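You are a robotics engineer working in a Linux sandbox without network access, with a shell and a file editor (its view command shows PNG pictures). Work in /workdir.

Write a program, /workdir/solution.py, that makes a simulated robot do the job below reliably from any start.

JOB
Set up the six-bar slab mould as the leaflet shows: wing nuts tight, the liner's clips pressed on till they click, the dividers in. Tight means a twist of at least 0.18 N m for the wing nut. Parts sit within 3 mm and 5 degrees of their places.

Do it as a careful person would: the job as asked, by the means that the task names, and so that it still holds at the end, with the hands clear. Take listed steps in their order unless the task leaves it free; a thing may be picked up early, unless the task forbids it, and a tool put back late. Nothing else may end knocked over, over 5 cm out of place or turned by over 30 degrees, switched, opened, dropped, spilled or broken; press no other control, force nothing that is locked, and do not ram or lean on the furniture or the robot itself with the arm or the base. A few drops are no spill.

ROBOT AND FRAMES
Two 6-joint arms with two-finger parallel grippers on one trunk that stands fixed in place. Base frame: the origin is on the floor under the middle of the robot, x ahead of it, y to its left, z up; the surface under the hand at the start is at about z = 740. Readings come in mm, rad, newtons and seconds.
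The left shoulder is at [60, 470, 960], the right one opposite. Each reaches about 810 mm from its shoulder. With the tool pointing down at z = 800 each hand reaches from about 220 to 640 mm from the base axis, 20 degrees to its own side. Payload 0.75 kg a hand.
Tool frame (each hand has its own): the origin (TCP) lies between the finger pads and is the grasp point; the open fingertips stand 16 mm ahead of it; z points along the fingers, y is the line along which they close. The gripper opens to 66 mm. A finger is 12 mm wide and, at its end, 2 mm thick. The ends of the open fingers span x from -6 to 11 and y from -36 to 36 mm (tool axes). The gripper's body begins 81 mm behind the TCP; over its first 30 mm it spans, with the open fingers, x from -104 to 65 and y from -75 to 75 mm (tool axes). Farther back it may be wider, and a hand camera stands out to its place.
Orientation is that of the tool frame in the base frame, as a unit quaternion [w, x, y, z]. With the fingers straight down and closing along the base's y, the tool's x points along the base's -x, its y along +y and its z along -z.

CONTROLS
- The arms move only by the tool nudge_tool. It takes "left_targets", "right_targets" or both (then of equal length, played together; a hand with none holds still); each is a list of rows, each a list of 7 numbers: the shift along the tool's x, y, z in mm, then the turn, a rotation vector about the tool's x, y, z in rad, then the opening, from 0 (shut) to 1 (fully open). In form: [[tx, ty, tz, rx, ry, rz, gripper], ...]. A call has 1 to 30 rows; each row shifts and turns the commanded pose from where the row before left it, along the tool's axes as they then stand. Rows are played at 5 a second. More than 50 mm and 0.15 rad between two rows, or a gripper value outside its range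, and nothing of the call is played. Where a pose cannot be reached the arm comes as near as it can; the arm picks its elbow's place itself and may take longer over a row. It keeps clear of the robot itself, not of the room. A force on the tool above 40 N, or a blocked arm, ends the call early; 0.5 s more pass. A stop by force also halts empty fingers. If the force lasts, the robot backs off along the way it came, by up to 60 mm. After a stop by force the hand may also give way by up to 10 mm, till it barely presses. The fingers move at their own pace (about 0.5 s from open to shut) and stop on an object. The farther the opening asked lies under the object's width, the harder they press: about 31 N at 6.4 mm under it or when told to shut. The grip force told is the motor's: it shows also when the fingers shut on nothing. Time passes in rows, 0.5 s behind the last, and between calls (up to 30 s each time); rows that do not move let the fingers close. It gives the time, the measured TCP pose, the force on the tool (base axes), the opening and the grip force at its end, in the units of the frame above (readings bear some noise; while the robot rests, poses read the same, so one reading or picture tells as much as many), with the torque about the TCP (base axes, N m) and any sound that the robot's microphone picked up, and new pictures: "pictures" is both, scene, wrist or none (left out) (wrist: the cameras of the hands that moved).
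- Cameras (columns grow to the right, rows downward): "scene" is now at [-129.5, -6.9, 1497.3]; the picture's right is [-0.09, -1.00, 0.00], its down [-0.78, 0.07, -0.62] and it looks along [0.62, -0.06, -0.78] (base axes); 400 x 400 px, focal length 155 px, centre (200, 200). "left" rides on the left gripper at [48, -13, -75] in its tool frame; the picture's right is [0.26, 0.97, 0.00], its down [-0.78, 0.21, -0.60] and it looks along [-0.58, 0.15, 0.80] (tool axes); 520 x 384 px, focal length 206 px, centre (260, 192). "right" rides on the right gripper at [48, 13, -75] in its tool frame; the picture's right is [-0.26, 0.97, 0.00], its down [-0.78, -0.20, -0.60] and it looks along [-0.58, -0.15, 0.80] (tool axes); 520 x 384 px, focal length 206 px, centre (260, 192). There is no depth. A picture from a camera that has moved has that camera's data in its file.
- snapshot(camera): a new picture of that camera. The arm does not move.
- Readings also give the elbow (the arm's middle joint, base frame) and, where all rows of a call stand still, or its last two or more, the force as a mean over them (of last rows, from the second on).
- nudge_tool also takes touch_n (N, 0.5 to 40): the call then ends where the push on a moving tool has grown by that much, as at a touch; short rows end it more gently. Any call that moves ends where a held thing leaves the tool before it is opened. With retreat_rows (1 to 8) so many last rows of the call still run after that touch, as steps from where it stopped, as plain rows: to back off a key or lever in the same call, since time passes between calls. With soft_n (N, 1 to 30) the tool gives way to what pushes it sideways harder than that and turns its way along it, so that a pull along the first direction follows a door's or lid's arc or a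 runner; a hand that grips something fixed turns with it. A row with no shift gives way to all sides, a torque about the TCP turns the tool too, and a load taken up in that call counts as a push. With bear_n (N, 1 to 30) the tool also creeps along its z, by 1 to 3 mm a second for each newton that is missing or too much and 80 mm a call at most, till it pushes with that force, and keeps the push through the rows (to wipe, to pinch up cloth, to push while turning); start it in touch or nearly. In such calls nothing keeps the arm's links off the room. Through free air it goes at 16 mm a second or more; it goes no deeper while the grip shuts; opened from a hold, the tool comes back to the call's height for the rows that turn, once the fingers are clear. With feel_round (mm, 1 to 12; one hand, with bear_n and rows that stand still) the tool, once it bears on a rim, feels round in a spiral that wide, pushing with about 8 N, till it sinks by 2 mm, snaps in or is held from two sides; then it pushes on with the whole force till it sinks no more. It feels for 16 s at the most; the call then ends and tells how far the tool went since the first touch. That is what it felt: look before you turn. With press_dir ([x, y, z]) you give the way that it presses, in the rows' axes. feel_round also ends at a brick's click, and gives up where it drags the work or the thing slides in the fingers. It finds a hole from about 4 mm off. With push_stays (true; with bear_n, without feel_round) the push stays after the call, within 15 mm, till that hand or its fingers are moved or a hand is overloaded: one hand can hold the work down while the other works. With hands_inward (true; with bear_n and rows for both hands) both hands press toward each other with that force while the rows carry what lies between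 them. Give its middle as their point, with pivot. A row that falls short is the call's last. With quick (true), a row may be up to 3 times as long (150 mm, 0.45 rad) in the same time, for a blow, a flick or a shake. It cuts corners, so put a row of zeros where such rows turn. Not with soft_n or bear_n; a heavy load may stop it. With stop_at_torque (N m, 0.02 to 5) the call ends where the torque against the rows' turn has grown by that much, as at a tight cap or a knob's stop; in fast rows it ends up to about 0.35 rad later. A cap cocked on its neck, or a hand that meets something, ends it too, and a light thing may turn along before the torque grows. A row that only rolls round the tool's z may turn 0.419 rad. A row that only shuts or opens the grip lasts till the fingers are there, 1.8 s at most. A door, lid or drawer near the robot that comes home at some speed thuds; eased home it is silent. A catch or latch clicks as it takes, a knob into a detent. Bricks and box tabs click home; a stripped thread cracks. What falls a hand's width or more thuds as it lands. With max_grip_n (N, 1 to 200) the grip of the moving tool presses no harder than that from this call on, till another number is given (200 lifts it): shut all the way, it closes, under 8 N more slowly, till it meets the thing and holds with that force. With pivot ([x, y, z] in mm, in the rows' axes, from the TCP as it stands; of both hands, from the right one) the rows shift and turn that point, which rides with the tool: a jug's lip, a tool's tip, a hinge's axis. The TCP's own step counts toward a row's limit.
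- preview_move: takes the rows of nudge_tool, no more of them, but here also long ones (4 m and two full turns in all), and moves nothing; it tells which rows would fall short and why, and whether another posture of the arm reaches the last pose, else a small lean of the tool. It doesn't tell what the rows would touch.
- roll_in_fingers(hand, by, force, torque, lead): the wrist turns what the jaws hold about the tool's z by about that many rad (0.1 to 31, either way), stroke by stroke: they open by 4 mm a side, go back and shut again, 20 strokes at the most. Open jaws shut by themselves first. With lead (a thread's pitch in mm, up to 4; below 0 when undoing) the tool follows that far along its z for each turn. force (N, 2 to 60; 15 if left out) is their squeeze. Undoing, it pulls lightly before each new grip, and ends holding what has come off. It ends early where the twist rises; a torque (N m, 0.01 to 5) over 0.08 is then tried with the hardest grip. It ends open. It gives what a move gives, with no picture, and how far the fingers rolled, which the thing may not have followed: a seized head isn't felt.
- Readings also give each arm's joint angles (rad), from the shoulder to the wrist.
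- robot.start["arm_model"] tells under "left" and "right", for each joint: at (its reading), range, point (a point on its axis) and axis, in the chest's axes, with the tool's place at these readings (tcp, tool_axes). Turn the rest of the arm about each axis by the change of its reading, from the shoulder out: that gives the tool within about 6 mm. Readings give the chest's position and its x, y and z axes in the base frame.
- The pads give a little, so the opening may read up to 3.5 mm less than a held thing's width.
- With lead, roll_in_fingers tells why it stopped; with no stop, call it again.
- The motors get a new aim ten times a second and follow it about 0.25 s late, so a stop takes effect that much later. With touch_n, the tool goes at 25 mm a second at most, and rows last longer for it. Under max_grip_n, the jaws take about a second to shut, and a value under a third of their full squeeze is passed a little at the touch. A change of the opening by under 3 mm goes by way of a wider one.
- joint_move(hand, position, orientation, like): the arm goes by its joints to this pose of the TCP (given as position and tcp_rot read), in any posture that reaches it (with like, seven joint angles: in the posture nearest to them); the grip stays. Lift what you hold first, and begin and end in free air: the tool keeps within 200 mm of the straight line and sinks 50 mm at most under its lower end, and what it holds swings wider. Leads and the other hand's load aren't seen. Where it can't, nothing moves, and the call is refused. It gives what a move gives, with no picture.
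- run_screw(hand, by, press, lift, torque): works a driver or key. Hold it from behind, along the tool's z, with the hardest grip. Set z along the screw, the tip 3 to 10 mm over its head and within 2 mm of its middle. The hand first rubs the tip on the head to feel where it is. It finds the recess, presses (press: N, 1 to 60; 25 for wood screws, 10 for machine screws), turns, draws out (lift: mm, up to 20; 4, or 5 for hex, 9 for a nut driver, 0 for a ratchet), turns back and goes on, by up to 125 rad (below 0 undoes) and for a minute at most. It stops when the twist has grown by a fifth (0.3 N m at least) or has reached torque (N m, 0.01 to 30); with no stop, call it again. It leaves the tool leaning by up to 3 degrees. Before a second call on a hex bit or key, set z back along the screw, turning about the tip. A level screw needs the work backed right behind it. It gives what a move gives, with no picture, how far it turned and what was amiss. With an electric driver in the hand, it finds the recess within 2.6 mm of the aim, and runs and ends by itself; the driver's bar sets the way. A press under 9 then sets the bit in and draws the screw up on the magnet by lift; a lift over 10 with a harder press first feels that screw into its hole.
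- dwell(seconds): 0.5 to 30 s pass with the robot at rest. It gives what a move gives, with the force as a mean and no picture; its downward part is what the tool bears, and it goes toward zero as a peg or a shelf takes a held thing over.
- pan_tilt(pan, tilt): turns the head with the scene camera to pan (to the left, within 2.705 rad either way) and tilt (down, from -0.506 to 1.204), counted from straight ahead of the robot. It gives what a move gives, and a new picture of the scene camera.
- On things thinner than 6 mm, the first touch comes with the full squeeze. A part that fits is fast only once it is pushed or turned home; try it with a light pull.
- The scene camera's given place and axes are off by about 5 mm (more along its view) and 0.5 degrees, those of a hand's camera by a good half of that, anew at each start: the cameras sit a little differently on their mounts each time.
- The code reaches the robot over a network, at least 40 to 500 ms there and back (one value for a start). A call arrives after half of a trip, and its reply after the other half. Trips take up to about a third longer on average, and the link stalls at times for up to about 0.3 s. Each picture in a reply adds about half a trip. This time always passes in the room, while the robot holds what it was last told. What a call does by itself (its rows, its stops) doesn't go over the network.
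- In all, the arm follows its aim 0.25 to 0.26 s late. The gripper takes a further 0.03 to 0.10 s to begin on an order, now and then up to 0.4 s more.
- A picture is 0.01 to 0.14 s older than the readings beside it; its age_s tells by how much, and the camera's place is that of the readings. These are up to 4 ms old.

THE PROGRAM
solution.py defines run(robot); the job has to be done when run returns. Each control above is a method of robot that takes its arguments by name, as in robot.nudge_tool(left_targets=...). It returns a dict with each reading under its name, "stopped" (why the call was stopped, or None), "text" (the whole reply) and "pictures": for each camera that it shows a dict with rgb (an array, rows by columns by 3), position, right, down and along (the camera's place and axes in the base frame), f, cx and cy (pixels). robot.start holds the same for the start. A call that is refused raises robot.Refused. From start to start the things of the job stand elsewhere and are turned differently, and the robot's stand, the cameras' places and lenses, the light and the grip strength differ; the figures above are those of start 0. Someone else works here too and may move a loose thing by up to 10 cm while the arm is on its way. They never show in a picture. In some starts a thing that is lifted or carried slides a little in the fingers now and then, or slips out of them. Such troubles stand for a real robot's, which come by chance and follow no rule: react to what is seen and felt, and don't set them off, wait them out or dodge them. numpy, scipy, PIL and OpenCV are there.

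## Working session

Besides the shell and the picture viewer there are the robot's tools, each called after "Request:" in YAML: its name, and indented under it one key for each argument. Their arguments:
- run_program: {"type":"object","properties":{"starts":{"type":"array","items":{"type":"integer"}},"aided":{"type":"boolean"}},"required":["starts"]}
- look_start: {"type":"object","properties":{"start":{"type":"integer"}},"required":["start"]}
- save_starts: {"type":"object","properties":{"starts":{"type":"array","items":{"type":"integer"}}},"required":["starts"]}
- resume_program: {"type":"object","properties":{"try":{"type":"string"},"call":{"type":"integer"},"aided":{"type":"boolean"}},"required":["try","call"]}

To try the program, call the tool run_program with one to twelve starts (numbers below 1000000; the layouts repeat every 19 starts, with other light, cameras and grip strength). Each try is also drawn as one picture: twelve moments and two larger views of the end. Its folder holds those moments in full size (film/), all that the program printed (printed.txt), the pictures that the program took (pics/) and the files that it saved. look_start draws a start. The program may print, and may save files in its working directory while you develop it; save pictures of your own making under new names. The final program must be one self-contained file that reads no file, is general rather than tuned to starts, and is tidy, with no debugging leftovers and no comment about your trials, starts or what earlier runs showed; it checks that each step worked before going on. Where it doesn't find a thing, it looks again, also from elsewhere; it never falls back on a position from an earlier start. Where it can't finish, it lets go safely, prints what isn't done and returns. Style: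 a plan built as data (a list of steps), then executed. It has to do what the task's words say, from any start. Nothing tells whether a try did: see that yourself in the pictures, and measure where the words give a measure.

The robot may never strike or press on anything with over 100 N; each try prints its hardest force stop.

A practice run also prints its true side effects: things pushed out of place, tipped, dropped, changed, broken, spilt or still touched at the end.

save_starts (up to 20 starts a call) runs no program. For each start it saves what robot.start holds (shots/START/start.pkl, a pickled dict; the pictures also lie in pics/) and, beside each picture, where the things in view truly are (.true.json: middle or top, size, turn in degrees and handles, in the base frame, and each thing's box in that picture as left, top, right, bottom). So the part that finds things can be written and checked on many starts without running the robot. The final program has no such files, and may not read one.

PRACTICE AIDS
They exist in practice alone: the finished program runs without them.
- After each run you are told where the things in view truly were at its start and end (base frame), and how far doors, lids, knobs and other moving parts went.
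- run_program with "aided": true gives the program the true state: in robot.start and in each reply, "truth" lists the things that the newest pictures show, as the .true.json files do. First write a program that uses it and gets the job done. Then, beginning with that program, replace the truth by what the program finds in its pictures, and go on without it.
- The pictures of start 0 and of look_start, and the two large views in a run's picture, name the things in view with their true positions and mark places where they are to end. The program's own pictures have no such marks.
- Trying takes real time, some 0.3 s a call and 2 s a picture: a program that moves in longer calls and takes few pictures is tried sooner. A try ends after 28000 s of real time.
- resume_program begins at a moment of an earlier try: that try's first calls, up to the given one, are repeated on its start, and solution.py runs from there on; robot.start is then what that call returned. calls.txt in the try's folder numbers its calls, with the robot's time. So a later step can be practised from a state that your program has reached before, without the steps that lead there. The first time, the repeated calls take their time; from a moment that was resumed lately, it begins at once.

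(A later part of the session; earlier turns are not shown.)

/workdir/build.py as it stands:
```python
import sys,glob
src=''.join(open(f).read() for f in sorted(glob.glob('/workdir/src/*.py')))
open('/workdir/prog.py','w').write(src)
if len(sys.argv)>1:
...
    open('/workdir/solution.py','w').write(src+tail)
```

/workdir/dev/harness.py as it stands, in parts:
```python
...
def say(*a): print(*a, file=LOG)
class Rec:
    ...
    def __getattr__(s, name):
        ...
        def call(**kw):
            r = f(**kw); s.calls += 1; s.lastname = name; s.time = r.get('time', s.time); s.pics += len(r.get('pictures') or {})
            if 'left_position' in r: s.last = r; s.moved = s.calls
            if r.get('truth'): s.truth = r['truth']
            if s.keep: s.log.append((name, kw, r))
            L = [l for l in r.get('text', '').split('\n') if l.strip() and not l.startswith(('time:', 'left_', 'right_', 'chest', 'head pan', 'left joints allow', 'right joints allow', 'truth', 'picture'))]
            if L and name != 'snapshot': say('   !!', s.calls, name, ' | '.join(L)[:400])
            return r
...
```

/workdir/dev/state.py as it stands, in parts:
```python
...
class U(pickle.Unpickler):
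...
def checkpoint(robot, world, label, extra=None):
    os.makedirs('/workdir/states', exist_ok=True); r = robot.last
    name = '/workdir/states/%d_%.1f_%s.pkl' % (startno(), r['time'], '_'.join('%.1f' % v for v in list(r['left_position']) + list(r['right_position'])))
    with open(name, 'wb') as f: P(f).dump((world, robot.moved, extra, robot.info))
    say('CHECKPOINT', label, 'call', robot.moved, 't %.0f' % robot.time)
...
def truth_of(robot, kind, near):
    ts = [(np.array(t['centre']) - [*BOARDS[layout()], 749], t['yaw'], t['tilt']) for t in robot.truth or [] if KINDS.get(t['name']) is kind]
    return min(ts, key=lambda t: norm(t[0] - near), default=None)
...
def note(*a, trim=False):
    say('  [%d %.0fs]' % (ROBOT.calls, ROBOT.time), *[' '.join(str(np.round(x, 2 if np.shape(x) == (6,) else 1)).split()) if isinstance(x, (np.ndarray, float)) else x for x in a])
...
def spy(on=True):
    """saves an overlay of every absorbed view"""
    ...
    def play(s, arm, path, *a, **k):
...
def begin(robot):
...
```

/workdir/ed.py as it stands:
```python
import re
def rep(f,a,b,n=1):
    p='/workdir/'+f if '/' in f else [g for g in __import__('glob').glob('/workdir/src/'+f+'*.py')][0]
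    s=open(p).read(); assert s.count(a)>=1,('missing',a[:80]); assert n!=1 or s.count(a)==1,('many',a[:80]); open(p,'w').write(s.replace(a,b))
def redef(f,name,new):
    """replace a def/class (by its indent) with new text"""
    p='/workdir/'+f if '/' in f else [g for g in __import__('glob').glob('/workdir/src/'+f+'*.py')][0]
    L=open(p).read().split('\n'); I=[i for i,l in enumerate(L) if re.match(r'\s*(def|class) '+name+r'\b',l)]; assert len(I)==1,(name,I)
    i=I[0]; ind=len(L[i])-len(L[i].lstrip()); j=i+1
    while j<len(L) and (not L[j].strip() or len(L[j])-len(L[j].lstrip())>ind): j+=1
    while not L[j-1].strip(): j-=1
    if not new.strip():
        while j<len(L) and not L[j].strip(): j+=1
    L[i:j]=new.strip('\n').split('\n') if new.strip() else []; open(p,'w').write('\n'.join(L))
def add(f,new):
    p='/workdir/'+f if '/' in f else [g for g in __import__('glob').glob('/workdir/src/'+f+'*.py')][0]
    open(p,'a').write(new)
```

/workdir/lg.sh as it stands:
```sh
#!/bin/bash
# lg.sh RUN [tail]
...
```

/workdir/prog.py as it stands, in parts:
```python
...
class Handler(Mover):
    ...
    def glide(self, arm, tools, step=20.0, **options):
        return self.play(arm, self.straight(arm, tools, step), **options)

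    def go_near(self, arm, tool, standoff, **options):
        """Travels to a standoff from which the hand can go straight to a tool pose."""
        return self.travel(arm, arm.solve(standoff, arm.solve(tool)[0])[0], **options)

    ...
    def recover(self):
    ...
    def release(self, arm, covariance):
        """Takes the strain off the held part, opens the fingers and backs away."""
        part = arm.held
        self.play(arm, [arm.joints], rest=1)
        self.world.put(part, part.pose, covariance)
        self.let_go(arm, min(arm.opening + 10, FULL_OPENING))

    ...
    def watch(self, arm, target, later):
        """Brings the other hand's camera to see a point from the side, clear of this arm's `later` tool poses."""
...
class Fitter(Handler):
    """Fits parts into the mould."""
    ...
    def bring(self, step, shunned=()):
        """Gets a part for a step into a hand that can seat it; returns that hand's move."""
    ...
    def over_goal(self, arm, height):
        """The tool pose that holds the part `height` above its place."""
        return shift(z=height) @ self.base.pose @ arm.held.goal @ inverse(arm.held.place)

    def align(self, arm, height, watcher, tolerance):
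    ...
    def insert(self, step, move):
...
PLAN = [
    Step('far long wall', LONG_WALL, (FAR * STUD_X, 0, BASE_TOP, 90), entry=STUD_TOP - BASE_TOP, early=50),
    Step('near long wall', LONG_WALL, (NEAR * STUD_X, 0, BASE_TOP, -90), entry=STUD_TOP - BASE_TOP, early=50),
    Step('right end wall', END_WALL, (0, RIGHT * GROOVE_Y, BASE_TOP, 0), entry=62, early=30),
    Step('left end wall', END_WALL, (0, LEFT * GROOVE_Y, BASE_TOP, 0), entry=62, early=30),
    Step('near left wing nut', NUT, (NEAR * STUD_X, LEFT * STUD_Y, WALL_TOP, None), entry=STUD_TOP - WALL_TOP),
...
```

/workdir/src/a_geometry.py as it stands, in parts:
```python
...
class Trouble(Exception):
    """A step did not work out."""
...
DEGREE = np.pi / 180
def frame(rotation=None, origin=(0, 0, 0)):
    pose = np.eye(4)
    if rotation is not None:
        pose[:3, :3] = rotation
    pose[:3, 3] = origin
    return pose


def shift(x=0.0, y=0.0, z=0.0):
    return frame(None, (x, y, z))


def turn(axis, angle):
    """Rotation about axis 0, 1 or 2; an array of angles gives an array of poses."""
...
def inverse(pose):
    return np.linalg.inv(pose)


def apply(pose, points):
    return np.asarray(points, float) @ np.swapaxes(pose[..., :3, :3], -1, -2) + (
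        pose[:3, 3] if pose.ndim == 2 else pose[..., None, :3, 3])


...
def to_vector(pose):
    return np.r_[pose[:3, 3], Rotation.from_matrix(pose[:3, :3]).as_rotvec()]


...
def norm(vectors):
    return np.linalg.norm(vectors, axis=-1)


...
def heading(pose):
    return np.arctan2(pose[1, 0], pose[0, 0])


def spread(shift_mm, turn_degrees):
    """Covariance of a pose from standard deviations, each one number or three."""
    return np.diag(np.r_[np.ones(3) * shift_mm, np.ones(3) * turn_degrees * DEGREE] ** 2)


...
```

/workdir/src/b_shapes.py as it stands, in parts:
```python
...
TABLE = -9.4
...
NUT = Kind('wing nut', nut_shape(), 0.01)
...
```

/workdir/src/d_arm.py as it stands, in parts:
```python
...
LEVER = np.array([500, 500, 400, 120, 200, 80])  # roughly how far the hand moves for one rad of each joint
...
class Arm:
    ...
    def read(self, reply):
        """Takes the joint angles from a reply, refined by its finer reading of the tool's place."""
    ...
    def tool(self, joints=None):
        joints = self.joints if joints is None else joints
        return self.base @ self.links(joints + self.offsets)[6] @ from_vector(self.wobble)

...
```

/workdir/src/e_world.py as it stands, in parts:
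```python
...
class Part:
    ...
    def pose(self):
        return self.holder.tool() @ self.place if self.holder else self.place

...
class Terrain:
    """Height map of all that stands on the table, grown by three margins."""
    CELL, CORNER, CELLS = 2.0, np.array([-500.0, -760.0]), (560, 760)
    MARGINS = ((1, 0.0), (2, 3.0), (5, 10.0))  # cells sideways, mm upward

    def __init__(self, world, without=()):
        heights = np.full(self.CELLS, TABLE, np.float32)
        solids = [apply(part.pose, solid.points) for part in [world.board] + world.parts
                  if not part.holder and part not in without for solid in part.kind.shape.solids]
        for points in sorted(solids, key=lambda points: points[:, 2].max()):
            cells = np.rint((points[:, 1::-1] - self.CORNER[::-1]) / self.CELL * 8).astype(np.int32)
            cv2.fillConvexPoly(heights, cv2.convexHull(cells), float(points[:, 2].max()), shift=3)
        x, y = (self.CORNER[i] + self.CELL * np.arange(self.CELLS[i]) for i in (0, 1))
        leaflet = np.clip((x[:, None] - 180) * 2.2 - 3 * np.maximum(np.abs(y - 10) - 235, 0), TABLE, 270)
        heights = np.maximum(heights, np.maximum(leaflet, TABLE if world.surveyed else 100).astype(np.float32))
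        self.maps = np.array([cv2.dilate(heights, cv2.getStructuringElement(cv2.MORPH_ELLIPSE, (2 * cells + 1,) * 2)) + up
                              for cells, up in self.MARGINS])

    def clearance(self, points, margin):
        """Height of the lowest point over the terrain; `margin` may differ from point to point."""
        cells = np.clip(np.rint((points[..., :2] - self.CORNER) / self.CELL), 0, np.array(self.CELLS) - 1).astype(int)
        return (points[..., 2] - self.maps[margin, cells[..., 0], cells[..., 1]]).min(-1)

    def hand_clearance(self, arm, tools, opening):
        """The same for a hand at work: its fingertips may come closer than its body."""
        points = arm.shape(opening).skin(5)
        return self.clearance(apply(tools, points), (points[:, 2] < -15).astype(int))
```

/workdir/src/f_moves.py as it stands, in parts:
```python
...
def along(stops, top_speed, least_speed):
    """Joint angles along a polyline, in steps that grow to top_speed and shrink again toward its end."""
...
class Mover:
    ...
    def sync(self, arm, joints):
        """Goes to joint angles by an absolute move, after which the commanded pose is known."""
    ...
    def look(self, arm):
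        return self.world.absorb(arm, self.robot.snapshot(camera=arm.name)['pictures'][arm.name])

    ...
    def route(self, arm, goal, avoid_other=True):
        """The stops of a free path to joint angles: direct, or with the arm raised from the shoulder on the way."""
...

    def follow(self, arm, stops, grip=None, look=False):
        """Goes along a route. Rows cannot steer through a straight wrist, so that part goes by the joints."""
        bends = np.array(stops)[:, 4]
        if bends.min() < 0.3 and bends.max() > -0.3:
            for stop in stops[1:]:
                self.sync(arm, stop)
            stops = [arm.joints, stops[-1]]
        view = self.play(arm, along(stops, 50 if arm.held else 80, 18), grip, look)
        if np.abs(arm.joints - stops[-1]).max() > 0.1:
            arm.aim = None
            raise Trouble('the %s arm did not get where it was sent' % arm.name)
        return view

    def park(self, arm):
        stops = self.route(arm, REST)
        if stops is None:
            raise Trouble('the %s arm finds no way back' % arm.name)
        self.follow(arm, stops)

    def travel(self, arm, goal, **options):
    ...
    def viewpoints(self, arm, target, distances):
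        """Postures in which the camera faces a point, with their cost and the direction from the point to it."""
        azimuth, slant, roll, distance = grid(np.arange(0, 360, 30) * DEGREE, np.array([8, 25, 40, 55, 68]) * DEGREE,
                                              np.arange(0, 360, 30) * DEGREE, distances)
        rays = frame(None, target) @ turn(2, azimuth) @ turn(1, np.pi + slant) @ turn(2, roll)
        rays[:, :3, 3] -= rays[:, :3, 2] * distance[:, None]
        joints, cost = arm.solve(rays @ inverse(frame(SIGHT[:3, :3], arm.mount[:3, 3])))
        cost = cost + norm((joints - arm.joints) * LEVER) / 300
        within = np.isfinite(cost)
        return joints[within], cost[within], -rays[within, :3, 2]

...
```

```bash
cd /workdir && ./lg.sh 022 90 | grep -v "take miss\| in \[\|width"
```

```text
== runs/022_start15
CHECKPOINT surveyed call 25 t 70
STEP far long wall
CHECKPOINT holding far long wall call 30 t 82
  [32 90s] watcher True
  [34 91s] align [-0.3 -0.4 1.4] [0.5 0.4 1.8]
  [37 94s] depth [[-0.3 1.1 62.7] [ 0.1 1.1 62. ]]
  [38 97s] down [[-0.1 0. -0.1] [ 1.1 0.1 0.6]]
  [43 101s] end [[ 0.9 -0.6 -0.4] [ 0.8 -0.7 0.1]] 0
CHECKPOINT done far long wall call 41 t 101
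STEP near long wall
CHECKPOINT holding near long wall call 48 t 112
  [51 121s] refused it found no way there; nothing moved [ 0.1 -0.35 1.75 0. 1.35 -0. ] [ 1.36 0.27 2.04 0.8 -1.12 2.29] [ 0.89 0.66 1.09 -0.06 1.4 -0.64]
  [51 121s] refused it found no way there; nothing moved [ 0.1 -0.35 1.75 0. 1.35 -0. ] [ 1.43 0.13 1.91 1.03 -1.19 2.65] [ 0.89 0.66 1.09 -0.06 1.4 -0.64]
   !! 52 nudge_tool right hand out of reach, approached as far as the arm can: row 16 (row 16: the arm would meet the robot's body; short by 25.0 mm and 0.052 rad)
      play 52 right 18 e [   3. -139.   11.   -6.   -3.    8.] w 65.9 [ 0.1  -0.35  1.75  0.    1.35 -0.  ] [ 1.54  1.11  1.02 -1.49  1.51 -1.09]
  [52 128s] watcher False
  [53 130s] align [-0.3 0.2 -0.5] [0.4 0.3 0.7]
  [55 132s] depth [[ 0.1 -0. 63.6] [ 0.4 0. 63.4]]
  [56 135s] down [[-0. 0.6 0.3] [ 0. 0.6 -0.8]]
  [60 139s] end [[-0.7 -1.6 -8.1] [-0.3 -1.4 0. ]] 0
CHECKPOINT done near long wall call 59 t 139
STEP right end wall
CHECKPOINT holding right end wall call 65 t 150
  [66 154s] watcher False
  [67 162s] align [ 1.5 1.1 -0.6] [1.5 1.4 1.6]
      play 68 left 1 e [  2. -15.  32.  -7. -17.  12.] w 11.5 [ 1.04  1.07  0.47 -0.5   1.34 -2.03] [ 1.03  1.08  0.43 -0.48  1.36 -2.05]
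  [68 163s] align [-0.5 0.3 -0.5] [0.5 0.4 1. ]
      play 69 left 4 e [  2. -10.  27.  -9. -11.   8.] w 11.5 [ 1.04  1.07  0.46 -0.49  1.35 -2.04] [ 1.03  1.08  0.47 -0.48  1.33 -2.03]
  [70 165s] depth [[-1. 1.1 53.9] [-1. 1.3 54.1]]
  [71 168s] down [[-1.7 -0.1 1.9] [-1.7 -0. 2.3]]
  [75 172s] end [[ 0.1 -0.1 -1.4] [ 0.1 -0.6 0.9]] 0
CHECKPOINT done right end wall call 74 t 172
STEP left end wall
CHECKPOINT holding left end wall call 80 t 182
  [81 185s] watcher False
  [82 187s] align [ 1. 0.5 -0.6] [1. 0.8 1. ]
  [84 188s] depth [[ 0. 0.1 58. ] [-0.1 -0. 62.7]]
  [86 194s] depth [[-0.5 -0.7 52.9] [-0.8 -1.8 58.8]]
  [87 197s] down [[-0.8 -1.7 1.9] [-0.8 -1.9 2.2]]
  [91 201s] end [[-0.6 -1.3 0.4] [-0.6 -1.3 0.8]] 0
CHECKPOINT done left end wall call 90 t 201
== runs/022_start5
CHECKPOINT surveyed call 24 t 78
STEP far long wall
TROUBLE no long wall can be brought to its place
  File "solution.py", line 1377, in bring
<run_path>.Trouble: no long wall can be brought to its place
```

```bash
cd /workdir && cat > dev/x2.py <<'E'
VERBOSE = 0
def run(robot):
    robot, world, first = begin(robot); spy()
    f = Fitter(robot, world, world.parts[0])
    try:
        step = PLAN[4]
        move = f.bring(step); checkpoint(robot, world, 'holding ' + step.name, 4)
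        arm, part = move.arm, move.arm.held
        part.goal = inverse(f.base.pose) @ move.pose
        def st(label):
            r = robot.last; T = arm.tool(); g = f.over_goal(arm, 0)
            note(label, 'tool', T[:3, 3] - g[:3, 3], 'F', np.array(r[arm.name + '_force']), 'T', np.array(r[arm.name + '_ft_torque']) * 100, 'w', arm.opening, 'q6', arm.joints[5] / DEGREE, 'truth', truth_of(robot, NUT, part.middle), 'est', part.middle)
        f.go_near(arm, f.over_goal(arm, 0), f.over_goal(arm, step.entry + 20), look=True)
        note('lean', arm.tool()[:3, 2], 'place', to_vector(part.place @ move.grasp.pose))
        watcher = f.watch(arm, move.pose[:3, 3] + 10 * Z, [f.over_goal(arm, 0)]); note('watcher', bool(watcher))
        f.align(arm, step.entry + 3, watcher, 0.8); st('hover'); checkpoint(robot, world, 'hover', 4)
        def eyes():
            for eye in filter(None, (arm, watcher)): f.look(eye)
        f.glide(arm, [f.over_goal(arm, step.entry - 4)], step=2, rest=2); eyes(); st('press')
        for k in range(3):
            part.goal = part.goal @ turn(2, -60 * DEGREE)
            f.glide(arm, [f.over_goal(arm, step.entry - 4)], rest=2); eyes(); st('turn')
        f.glide(arm, [f.over_goal(arm, step.entry + 5)], step=2, rest=2); eyes(); st('pull')
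        f.glide(arm, [f.over_goal(arm, step.entry - 3)], step=2, rest=2); eyes(); st('press')
        f.release(arm, spread(1, 5)); eyes()
        note(truth_of(robot, NUT, part.middle), part.middle)
    except Exception: say(traceback.format_exc()); print('failed')
E
python3 build.py x2
```

```text
(no output)
```

Request:
resume_program:
  try: "022_start15"
  call: 90
  aided: true

```text
start 15: the program ran to its end; ended at 249 s after 34 calls; force stops 0; side effects: none; picture: runs/023_start15/film.png
truly, at the start (base frame, mm): long wall middle [432.0, 265.0, 780.0], turned 0.0 degrees; end wall middle [502.0, 380.0, 780.0], turned 0.0 degrees; long wall middle [432.0, 320.0, 780.0], turned 0.0 degrees; end wall middle [502.0, 440.0, 780.0], turned 0.0 degrees; small liner middle [525.0, -317.0, 780.0], turned 147.0 degrees; long divider middle [397.0, -230.0, 780.0], turned -90.0 degrees; short divider middle [352.0, -230.0, 780.0], turned -90.0 degrees; short divider middle [307.0, -230.0, 780.0], turned -90.0 degrees; wing nut middle [575.0, 519.0, 749.0], turned 54.0 degrees; wing nut middle [449.0, 567.0, 749.0], turned -176.0 degrees; wing nut middle [326.0, 185.0, 758.0], turned 115.0 degrees; liner clip middle [380.0, 460.0, 763.0], turned -104.0 degrees; liner clip middle [554.0, -136.0, 763.0], turned 142.0 degrees; liner clip middle [317.0, 35.0, 763.0], turned 90.0 degrees; liner clip middle [496.0, -150.0, 763.0], turned -21.0 degrees; slab mould board middle [432.0, 70.0, 755.0], turned -90.0 degrees
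truly, at the end (base frame, mm): long wall middle [398.0, 70.0, 794.0], turned -90.0 degrees; end wall middle [483.0, 169.0, 826.0], turned 1.0 degrees; long wall middle [546.0, 70.0, 794.0], turned 90.0 degrees; end wall middle [472.0, -31.0, 794.0], turned -180.0 degrees; small liner middle [525.0, -317.0, 780.0], turned 147.0 degrees; long divider middle [397.0, -230.0, 780.0], turned -90.0 degrees; short divider middle [352.0, -230.0, 780.0], turned -90.0 degrees; wing nut middle [267.0, 173.0, 749.0], turned 143.0 degrees; wing nut middle [449.0, 567.0, 749.0], turned -176.0 degrees; wing nut middle [398.0, 198.0, 840.0], turned -48.0 degrees; liner clip middle [380.0, 460.0, 763.0], turned -104.0 degrees; liner clip middle [554.0, -136.0, 763.0], turned 142.0 degrees; liner clip middle [317.0, 35.0, 763.0], turned 90.0 degrees; slab mould board middle [432.0, 70.0, 755.0], turned -90.0 degrees; mould base middle [472.0, 70.0, 791.0], turned -90.0 degrees; leaflet middle [739.0, 137.0, 873.0], turned -89.0 degrees
```

```bash
cd /workdir && ./lg.sh 023 90 260
```

```text
== runs/023_start15
restored /workdir/states/15_201.3_478.0_168.3_865.7_273.7_85.1_938.0.pkl [199.2 478.6 168.5 865.4 273.7  85.7 938.2]
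  [94 210s] take miss [ 0. -0.2 -24.5] [-0.1 -0. 0.5]
  [95 212s] in [0.7 0.3 0.2] [-0. -0. -0.2]
  [96 213s] width 11.8
CHECKPOINT holding near left wing nut call 97 t 215
  [98 218s] lean [-0. -0. -1.] place [ 0.16 -0.11 -0.22 0.01 0. -0. ]
  [99 222s] watcher True
  [101 224s] align [-0.4 -0.6 0.1] [0.4 0.7 0.1]
  [101 224s] hover tool [-0.3 -0.6 11.1] F [1.1 0.3 1.4] T [ 4. 10. -4.] w 11.8 q6 -4.2 truth (array([-34., 127.,  95.]), 135.0, 1) est [-34.4 127.5 96. ]
CHECKPOINT hover call 100 t 224
  [104 227s] press tool [ 0.4 -0.6 7.1] F [-0.9 0.2 10.1] T [14. 13. 3.] w 11.5 q6 -4.1 truth (array([-34., 128.,  92.]), 124.0, 0) est [-33.7 127.5 92. ]
  [107 231s] turn tool [-0.4 -0.9 7. ] F [-5.5 3.8 5.7] T [-1. -3. 6.] w 11.5 q6 -64.2 truth (array([-34., 127.,  91.]), 64.0, 0) est [-34.5 127.1 91.9]
  [110 235s] turn tool [-0.7 -0.5 6.5] F [-3.2 1.9 7.4] T [15. 19. 11.] w 11.5 q6 -123.8 truth (array([-34., 127.,  91.]), 3.0, 0) est [-34.8 127.6 91.4]
   !! 111 nudge_tool left hand out of reach, approached as far as the arm can: row 9 (row 9: joint 6 at its end (1 is at the shoulder); short by 18.0 mm and 0.192 rad)
      play 111 left 9 e [   12.    -3.    -4. -3041.  2053. -2978.] w 11.5 [ 0.7   0.44  1.68 -0.05  1.03 -2.16] [ 0.7   0.45  1.69  2.95 -1.02 -0.06]
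  [113 238s] turn tool [-0.6 0.3 5.7] F [ 0.9 -2.9 1.6] T [-15. 18. 37.] w 11.5 q6 -173.9 truth (array([-34., 127.,  91.]), -50.0, 0) est [-34.6 128.5 90.6]
      play 114 left 4 e [   11.    13.     3. -3049.  2082. -2979.] w 11.4 [ 0.72  0.44  1.68 -0.09  1.03 -3.04] [ 0.71  0.43  1.68  2.95 -1.05 -0.06]
  [116 241s] pull tool [0.3 0.9 6.9] F [ 2.8 -6.9 -12. ] T [-25. 6. 26.] w 11.4 q6 -173.9 truth (array([-33., 129.,  92.]), -58.0, 0) est [-33.6 129.3 91.9]
      play 117 left 2 e [   12.    -0.    -2. -3049.  2053. -2978.] w 11.4 [ 0.72  0.44  1.68 -0.1   1.04 -3.04] [ 0.7   0.44  1.69  2.95 -1.02 -0.06]
  [119 243s] press tool [-0. 0.8 5.7] F [-1.5 -2.1 6.4] T [-5. 14. 29.] w 11.4 q6 -173.9 truth (array([-33., 129.,  91.]), -58.0, 0) est [-33.9 129.2 90.6]
      play 120 left 1 e [-23.  -0.   0.  55.  -2. 136.] w 11.2 [ 0.72  0.44  1.68 -0.1   1.03 -3.04] [ 0.72  0.44  1.68 -0.1   1.03 -3.04]
      play 122 left 3 e [-10.  -6.  15.  75. -25. 135.] w 21.1 [ 0.69  0.44  1.68 -0.04  1.03 -2.9 ] [ 0.69  0.37  1.63 -0.04  1.15 -2.9 ]
  [124 248s] (array([-34., 128.,  91.]), -48.0, 0) [-34.2 128.7 90.9]
```

```bash
cd /workdir && grep -n "" runs/022_start15/calls.txt | sed -n '49,55p;90,95p'; cat > e1.py <<'E'
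from ed import *
rep('dev/harness.py',"r = f(**kw); s.calls += 1;","s.calls += 1; r = f(**kw);")
E
python3 e1.py; cat > dev/x2.py <<'E'
VERBOSE = 0
def run(robot):
    robot, world, first = begin(robot); spy(); robot.calls = 92
    f = Fitter(robot, world, world.parts[0])
    try:
        step = PLAN[4]
        move = f.bring(step); checkpoint(robot, world, 'holding ' + step.name, 4)
        arm, part = move.arm, move.arm.held
        part.goal = inverse(f.base.pose) @ move.pose
        def st(label):
            r = robot.last; T = arm.tool(); g = f.base.pose @ part.goal
            note(label, 'tip', apply(T, (0, 0, 16)) - g[:3, 3], 'F', np.array(r[arm.name + '_force']), 'Tz', np.array(r[arm.name + '_ft_torque']) @ T[:3, 2] * 100, 'w', arm.opening, 'q6', arm.joints[5] / DEGREE, 'truth', truth_of(robot, NUT, part.middle), 'est', part.middle, heading(part.pose) / DEGREE)
        f.go_near(arm, f.over_goal(arm, 0), f.over_goal(arm, step.entry + 20), look=True)
        watcher = f.watch(arm, move.pose[:3, 3] + 10 * Z, [f.over_goal(arm, 0)]); note('watcher', bool(watcher))
        f.align(arm, step.entry + 3, watcher, 0.8); st('hover'); checkpoint(robot, world, 'hover', 4)
        def eyes():
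            for eye in filter(None, (arm, watcher)): f.look(eye)
        f.glide(arm, [f.over_goal(arm, step.entry - 4)], step=2, rest=2); eyes(); st('press')
        f.glide(arm, [f.over_goal(arm, step.entry + 5)], step=2, rest=2); eyes(); st('pull')
        for k in range(3):
            f.glide(arm, [f.over_goal(arm, step.entry - 4)], step=2, rest=2); eyes(); st('press')
            part.goal = part.goal @ turn(2, -25 * DEGREE)
            f.glide(arm, [f.over_goal(arm, step.entry - 4)], rest=2); eyes(); st('turn')
            f.glide(arm, [f.over_goal(arm, step.entry + 5)], step=2, rest=2); eyes(); st('pull')
        f.glide(arm, [f.over_goal(arm, step.entry - 3)], step=2, rest=2); eyes(); st('press')
        f.release(arm, spread(1, 5)); eyes(); st('released'); checkpoint(robot, world, 'started', 4)
        R = arm.tool()[:3, :3]; c = part.pose[:3, 3]; a0 = heading(part.pose) + np.pi / 2
        def at(a, z): return frame(R, np.r_[c[:2] + 13 * np.array([np.cos(a), np.sin(a)]), z]) @ shift(z=-16)
        z = c[2] + 5
        f.glide(arm, [at(a0, z + 25)], grip=0, rest=2); f.glide(arm, [at(a0, z)], step=8); eyes(); st('beside')
        for k in range(9):
            f.glide(arm, [at(a0 - i * np.pi / 5, z - k - i / 10) for i in range(1, 11)]); f.look(watcher); st('stirred')
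    except Exception: say(traceback.format_exc()); print('failed')
E
python3 build.py x2
```

```text
49:49 116.7 s joint_move
50:50 117.7 s nudge_tool
51:51 120.8 s nudge_tool
52:52 128.2 s nudge_tool
53:53 129.8 s nudge_tool
54:54 131.9 s nudge_tool
55:55 132.1 s snapshot
90:90 201.3 s nudge_tool
91:91 201.5 s snapshot
```

Request:
resume_program:
  try: "022_start15"
  call: 92
  aided: true

```text
refused: call: 1 to 91 in that try
```

```bash
cd /workdir && ./lg.sh 024 90 260
```

```text
== runs/024*grep: runs/024*/log.txt: No such file or directory
```

```bash
cd /workdir && tail -7 runs/022_start15/calls.txt; head -3 runs/023_start15/calls.txt; sed -n '86,94p' runs/023_start15/calls.txt; ls runs/022_start15/pics | tail -8
```

```text
85 194.5 s nudge_tool
86 194.7 s snapshot
87 197.4 s nudge_tool
88 198.6 s nudge_tool
89 200.1 s nudge_tool
90 201.3 s nudge_tool
91 201.5 s snapshot
1 1.0 s joint_move
2 4.3 s nudge_tool
3 5.3 s joint_move
86 192.5 s snapshot
87 195.3 s nudge_tool
88 196.4 s nudge_tool
89 197.9 s nudge_tool
90 199.2 s nudge_tool
91 201.5 s joint_move
92 205.4 s nudge_tool
93 208.1 s nudge_tool
94 209.9 s nudge_tool
110_left.json
110_left.png
112_left.json
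112_left.png
115_left.json
115_left.png
120_left.json
120_left.png
```

```bash
cd /workdir && ls runs/022_start15/film; python3 -c "
import cv2
im=cv2.imread('runs/022_start15/film.png'); print(im.shape)
cv2.imwrite('v/m.png',im)"
```

```text
00_0s.png
01_17s.png
02_28s.png
03_45s.png
04_57s.png
05_76s.png
06_90s.png
07_111s.png
08_128s.png
09_154s.png
10_172s.png
11_202s.png
(1000, 1280, 3)
```

View /workdir/v/m.png

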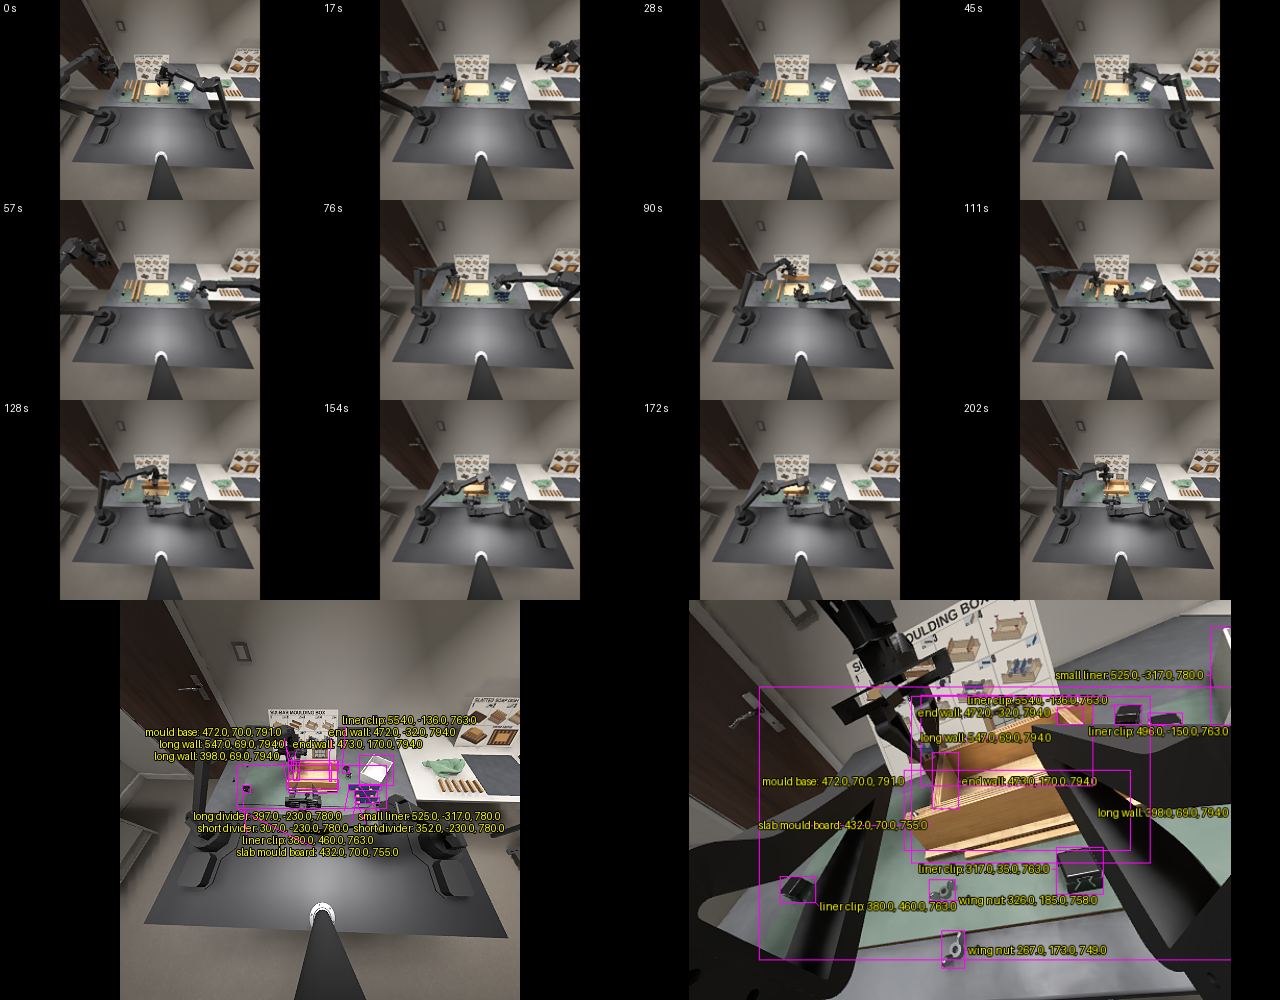

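```bash
cd /workdir && cat > e1.py <<'E'
from ed import *
redef('f_','follow','''
    def follow(self, arm, stops, grip=None, look=False):
        """Goes along a route. Rows cannot steer through a straight wrist, so that stretch goes by the joints."""
        path = along(stops, 50 if arm.held else 80, 18)
        straight = np.flatnonzero(np.abs(path[:, 4]) < 0.25)
        if len(straight) or abs(arm.joints[4]) < 0.25:
            first, last = (straight[0], straight[-1]) if len(straight) else (0, -1)
            if first > 1:
                self.play(arm, path[:first])
            last = min(last + 1, len(path) - 1)
            for index in range(last, first - 1, -4)[::-1]:
                self.sync(arm, path[index])
            path = path[min(last + 1, len(path) - 1):]
        view = self.play(arm, path, grip, look)
        if np.abs(arm.joints - stops[-1]).max() > 0.1:
            arm.aim = None
            raise Trouble('the %s arm did not get where it was sent' % arm.name)
        return view
''')
rep('f_',"cost = cost + norm((joints - arm.joints) * LEVER) / 300","cost = cost + norm((joints - arm.joints) * LEVER) / 300 + 1.5 * (joints[:, 4] < 0.25)")
rep('e_',"""        heights = np.maximum(heights, np.maximum(leaflet, TABLE if world.surveyed else 100).astype(np.float32))
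""","""        deck = np.where(x[:, None] < world.arms[0].base[0, 3] + 130, 95, TABLE if world.surveyed else 100)
        heights = np.maximum(heights, np.maximum(leaflet, deck).astype(np.float32))
""")
rep('e_','"""Height map of all that stands on the table, grown','"""Height map of all that stands on the table, the leaflet and the robot\'s deck, grown')
s=open('dev/x2.py').read()
s=s.replace("; robot.calls = 92","").replace("""    try:
        step = PLAN[4]""","""    try:
        steps(robot, world, f, first, 4)
        step = PLAN[4]""")
open('dev/x2.py','w').write(s)
add('dev/state.py','''def steps(robot, world, f, first, last):
    for i in range(first, last):
        step = PLAN[i]; say('STEP', step.name)
        for attempt in range(3):
            try:
                move = f.bring(step); checkpoint(robot, world, 'holding ' + step.name, i)
                f.insert(step, move); checkpoint(robot, world, 'done ' + step.name, i + 1); break
            except Trouble as t:
                say('TROUBLE', t)
                if 'slipped' not in str(t): raise
                f.recover()
''')
E
python3 e1.py; python3 build.py x2
```

```text
(no output)
```

Request:
resume_program:
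  try: "022_start15"
  call: 41
  aided: true

```text
start 15: the program ran to its end; ended at 224 s after 70 calls; force stops 0; side effects: none; picture: runs/024_start15/film.png
truly, at the start (base frame, mm): long wall middle [432.0, 265.0, 780.0], turned 0.0 degrees; end wall middle [502.0, 380.0, 780.0], turned 0.0 degrees; long wall middle [432.0, 320.0, 780.0], turned 0.0 degrees; end wall middle [502.0, 440.0, 780.0], turned 0.0 degrees; small liner middle [525.0, -317.0, 780.0], turned 147.0 degrees; long divider middle [397.0, -230.0, 780.0], turned -90.0 degrees; short divider middle [352.0, -230.0, 780.0], turned -90.0 degrees; short divider middle [307.0, -230.0, 780.0], turned -90.0 degrees; wing nut middle [575.0, 519.0, 749.0], turned 54.0 degrees; wing nut middle [449.0, 567.0, 749.0], turned -176.0 degrees; wing nut middle [326.0, 185.0, 758.0], turned 115.0 degrees; liner clip middle [380.0, 460.0, 763.0], turned -104.0 degrees; liner clip middle [554.0, -136.0, 763.0], turned 142.0 degrees; liner clip middle [317.0, 35.0, 763.0], turned 90.0 degrees; liner clip middle [496.0, -150.0, 763.0], turned -21.0 degrees; slab mould board middle [432.0, 70.0, 755.0], turned -90.0 degrees
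truly, at the end (base frame, mm): long wall middle [398.0, 70.0, 794.0], turned -90.0 degrees; end wall middle [473.0, 171.0, 794.0], turned 0.0 degrees; long wall middle [547.0, 69.0, 794.0], turned 90.0 degrees; end wall middle [473.0, -32.0, 794.0], turned 180.0 degrees; small liner middle [525.0, -317.0, 780.0], turned 147.0 degrees; long divider middle [397.0, -230.0, 780.0], turned -90.0 degrees; short divider middle [352.0, -230.0, 780.0], turned -90.0 degrees; short divider middle [307.0, -230.0, 780.0], turned -90.0 degrees; wing nut middle [449.0, 567.0, 749.0], turned -176.0 degrees; liner clip middle [380.0, 460.0, 763.0], turned -104.0 degrees; liner clip middle [554.0, -136.0, 763.0], turned 142.0 degrees; liner clip middle [317.0, 35.0, 763.0], turned 90.0 degrees; liner clip middle [496.0, -150.0, 763.0], turned -21.0 degrees; mould base middle [472.0, 70.0, 791.0], turned -90.0 degrees; slab mould board middle [432.0, 70.0, 755.0], turned -90.0 degrees; leaflet middle [739.0, 137.0, 873.0], turned -89.0 degrees
failed
```

```bash
cd /workdir && ./lg.sh 024 90 260  | grep -v "take miss\| in \[\|width"
```

```text
== runs/024_start15
restored /workdir/states/15_100.9_544.9_95.4_856.3_422.8_56.7_862.3.pkl [100.9 545.1  95.5 856.3 422.9  56.7 862.3]
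STEP near long wall
CHECKPOINT holding near long wall call 46 t 112
  [50 122s] watcher False
  [51 124s] align [ 0.3 0.6 -0.8] [0.4 0.6 1.6]
  [53 126s] depth [[ 0.5 0. 63.5] [ 0.3 -0. 64.1]]
  [54 129s] down [[ 0.2 0. -0.1] [-0.3 -0. -0.3]]
  [58 133s] end [[-0.7 0.2 0.9] [-0.8 0.2 -0.3]] 0
CHECKPOINT done near long wall call 57 t 133
STEP right end wall
CHECKPOINT holding right end wall call 63 t 143
  [65 152s] watcher True
  [67 153s] align [ 0.5 0.7 -0.5] [0.5 0.7 0.6]
  [70 156s] depth [[ 2.7 0.4 61.3] [ 2.7 0.6 62.7]]
  [73 163s] depth [[ 2.9 -0.2 56.8] [ 2.7 -1.4 62.5]]
  [75 165s] align [ 1.3 1. -0.8] [1.3 1. 0.8]
  [77 167s] align [0.7 0.2 1.7] [0.7 0.2 2. ]
  [80 170s] depth [[ 1.1 -1. 61.3] [ 1.1 -1.1 62.4]]
  [83 176s] depth [[ 1.1 0.2 54.9] [ 1. -0.7 56. ]]
  [84 180s] down [[ 1. 0. 0.7] [ 1. -0.7 1.5]]
  [89 184s] end [[ 0. 0.4 -1.1] [-0.1 -0.5 -0.1]] 0
CHECKPOINT done right end wall call 87 t 184
STEP left end wall
CHECKPOINT holding left end wall call 94 t 195
  [95 198s] watcher False
  [96 199s] align [0.5 0.3 0.5] [0.5 0.7 0.7]
  [98 201s] depth [[ 3.1 -0.6 59.2] [ 3. -1.2 63.2]]
  [100 207s] depth [[ 3.7 -0.5 56.1] [ 3.4 -1.6 62.8]]
  [101 209s] align [ 0.8 1. -0.5] [0.8 1.2 0.7]
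  [102 210s] align [ 0. -0.2 -1.3] [0. 0.2 1.4]
  [104 212s] depth [[ 0.2 -0.5 60.3] [ 0.2 -0.6 62. ]]
  [106 218s] depth [[-0.5 -0.3 53.7] [-0.6 -1. 56.3]]
  [107 220s] down [[ 0.2 -0.8 0.7] [ 0.2 -1.1 1.3]]
  [111 224s] end [[-0.7 -0. 0.5] [-0.7 -0.4 0.6]] 0
CHECKPOINT done left end wall call 110 t 224
  File "solution.py", line 1383, in bring
<run_path>.Trouble: no wing nut can be brought to its place
```

```bash
cd /workdir; wc -l src/*.py dev/*.py *.py | tail -60; cat build.py; cat ed.py; cat lg.sh
```

```text
    96 src/a_geometry.py
   182 src/b_shapes.py
   214 src/c_vision.py
   116 src/d_arm.py
   199 src/e_world.py
   182 src/f_moves.py
    31 src/g_find.py
   213 src/h_plan.py
   224 src/i_skills.py
    42 src/j_job.py
    13 dev/draw.py
    20 dev/harness.py
    81 dev/state.py
    22 dev/survey.py
    16 dev/x1.py
    34 dev/x2.py
     6 build.py
    37 dimfit.py
    39 dimfit2.py
    79 dims.py
    32 dv.py
    44 e1.py
    17 ed.py
    44 fit.py
    83 geo.py
    33 kin.py
    16 mont.py
     9 ov.py
  1499 prog.py
  1650 solution.py
    17 t1.py
    24 t10.py
     7 t11.py
    23 t12.py
    12 t13.py
    11 t2.py
    20 t3.py
    12 t4.py
    15 t5.py
    27 t6.py
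    12 t7.py
    19 t8.py
    20 t9.py
     7 u1.py
    10 u2.py
    10 u3.py
    18 u4.py
    11 u5.py
    16 u6.py
    18 u7.py
    24 u8.py
    15 u9.py
  5621 total
import sys,glob
src=''.join(open(f).read() for f in sorted(glob.glob('/workdir/src/*.py')))
open('/workdir/prog.py','w').write(src)
if len(sys.argv)>1:
    tail='' if sys.argv[1]=='final' else '\n\n'+''.join(open('/workdir/dev/%s.py'%n).read() for n in ('harness','draw','state'))+'\n'+open('/workdir/dev/%s.py'%sys.argv[1]).read()
    open('/workdir/solution.py','w').write(src+tail)
import re
def rep(f,a,b,n=1):
    p='/workdir/'+f if '/' in f else [g for g in __import__('glob').glob('/workdir/src/'+f+'*.py')][0]
    s=open(p).read(); assert s.count(a)>=1,('missing',a[:80]); assert n!=1 or s.count(a)==1,('many',a[:80]); open(p,'w').write(s.replace(a,b))
def redef(f,name,new):
    """replace a def/class (by its indent) with new text"""
    p='/workdir/'+f if '/' in f else [g for g in __import__('glob').glob('/workdir/src/'+f+'*.py')][0]
    L=open(p).read().split('\n'); I=[i for i,l in enumerate(L) if re.match(r'\s*(def|class) '+name+r'\b',l)]; assert len(I)==1,(name,I)
    i=I[0]; ind=len(L[i])-len(L[i].lstrip()); j=i+1
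    while j<len(L) and (not L[j].strip() or len(L[j])-len(L[j].lstrip())>ind): j+=1
    while not L[j-1].strip(): j-=1
    if not new.strip():
        while j<len(L) and not L[j].strip(): j+=1
    L[i:j]=new.strip('\n').split('\n') if new.strip() else []; open(p,'w').write('\n'.join(L))
def add(f,new):
    p='/workdir/'+f if '/' in f else [g for g in __import__('glob').glob('/workdir/src/'+f+'*.py')][0]
    open(p,'a').write(new)
#!/bin/bash
# lg.sh RUN [tail]
for d in runs/$1*; do echo "== $d"; grep -v '^    [^ ]\|^     *[~^]\|^  File.*solution.py.*in run$\|^Traceback' $d/log.txt | tail -${2:-40} | cut -c1-${3:-200}; done
```

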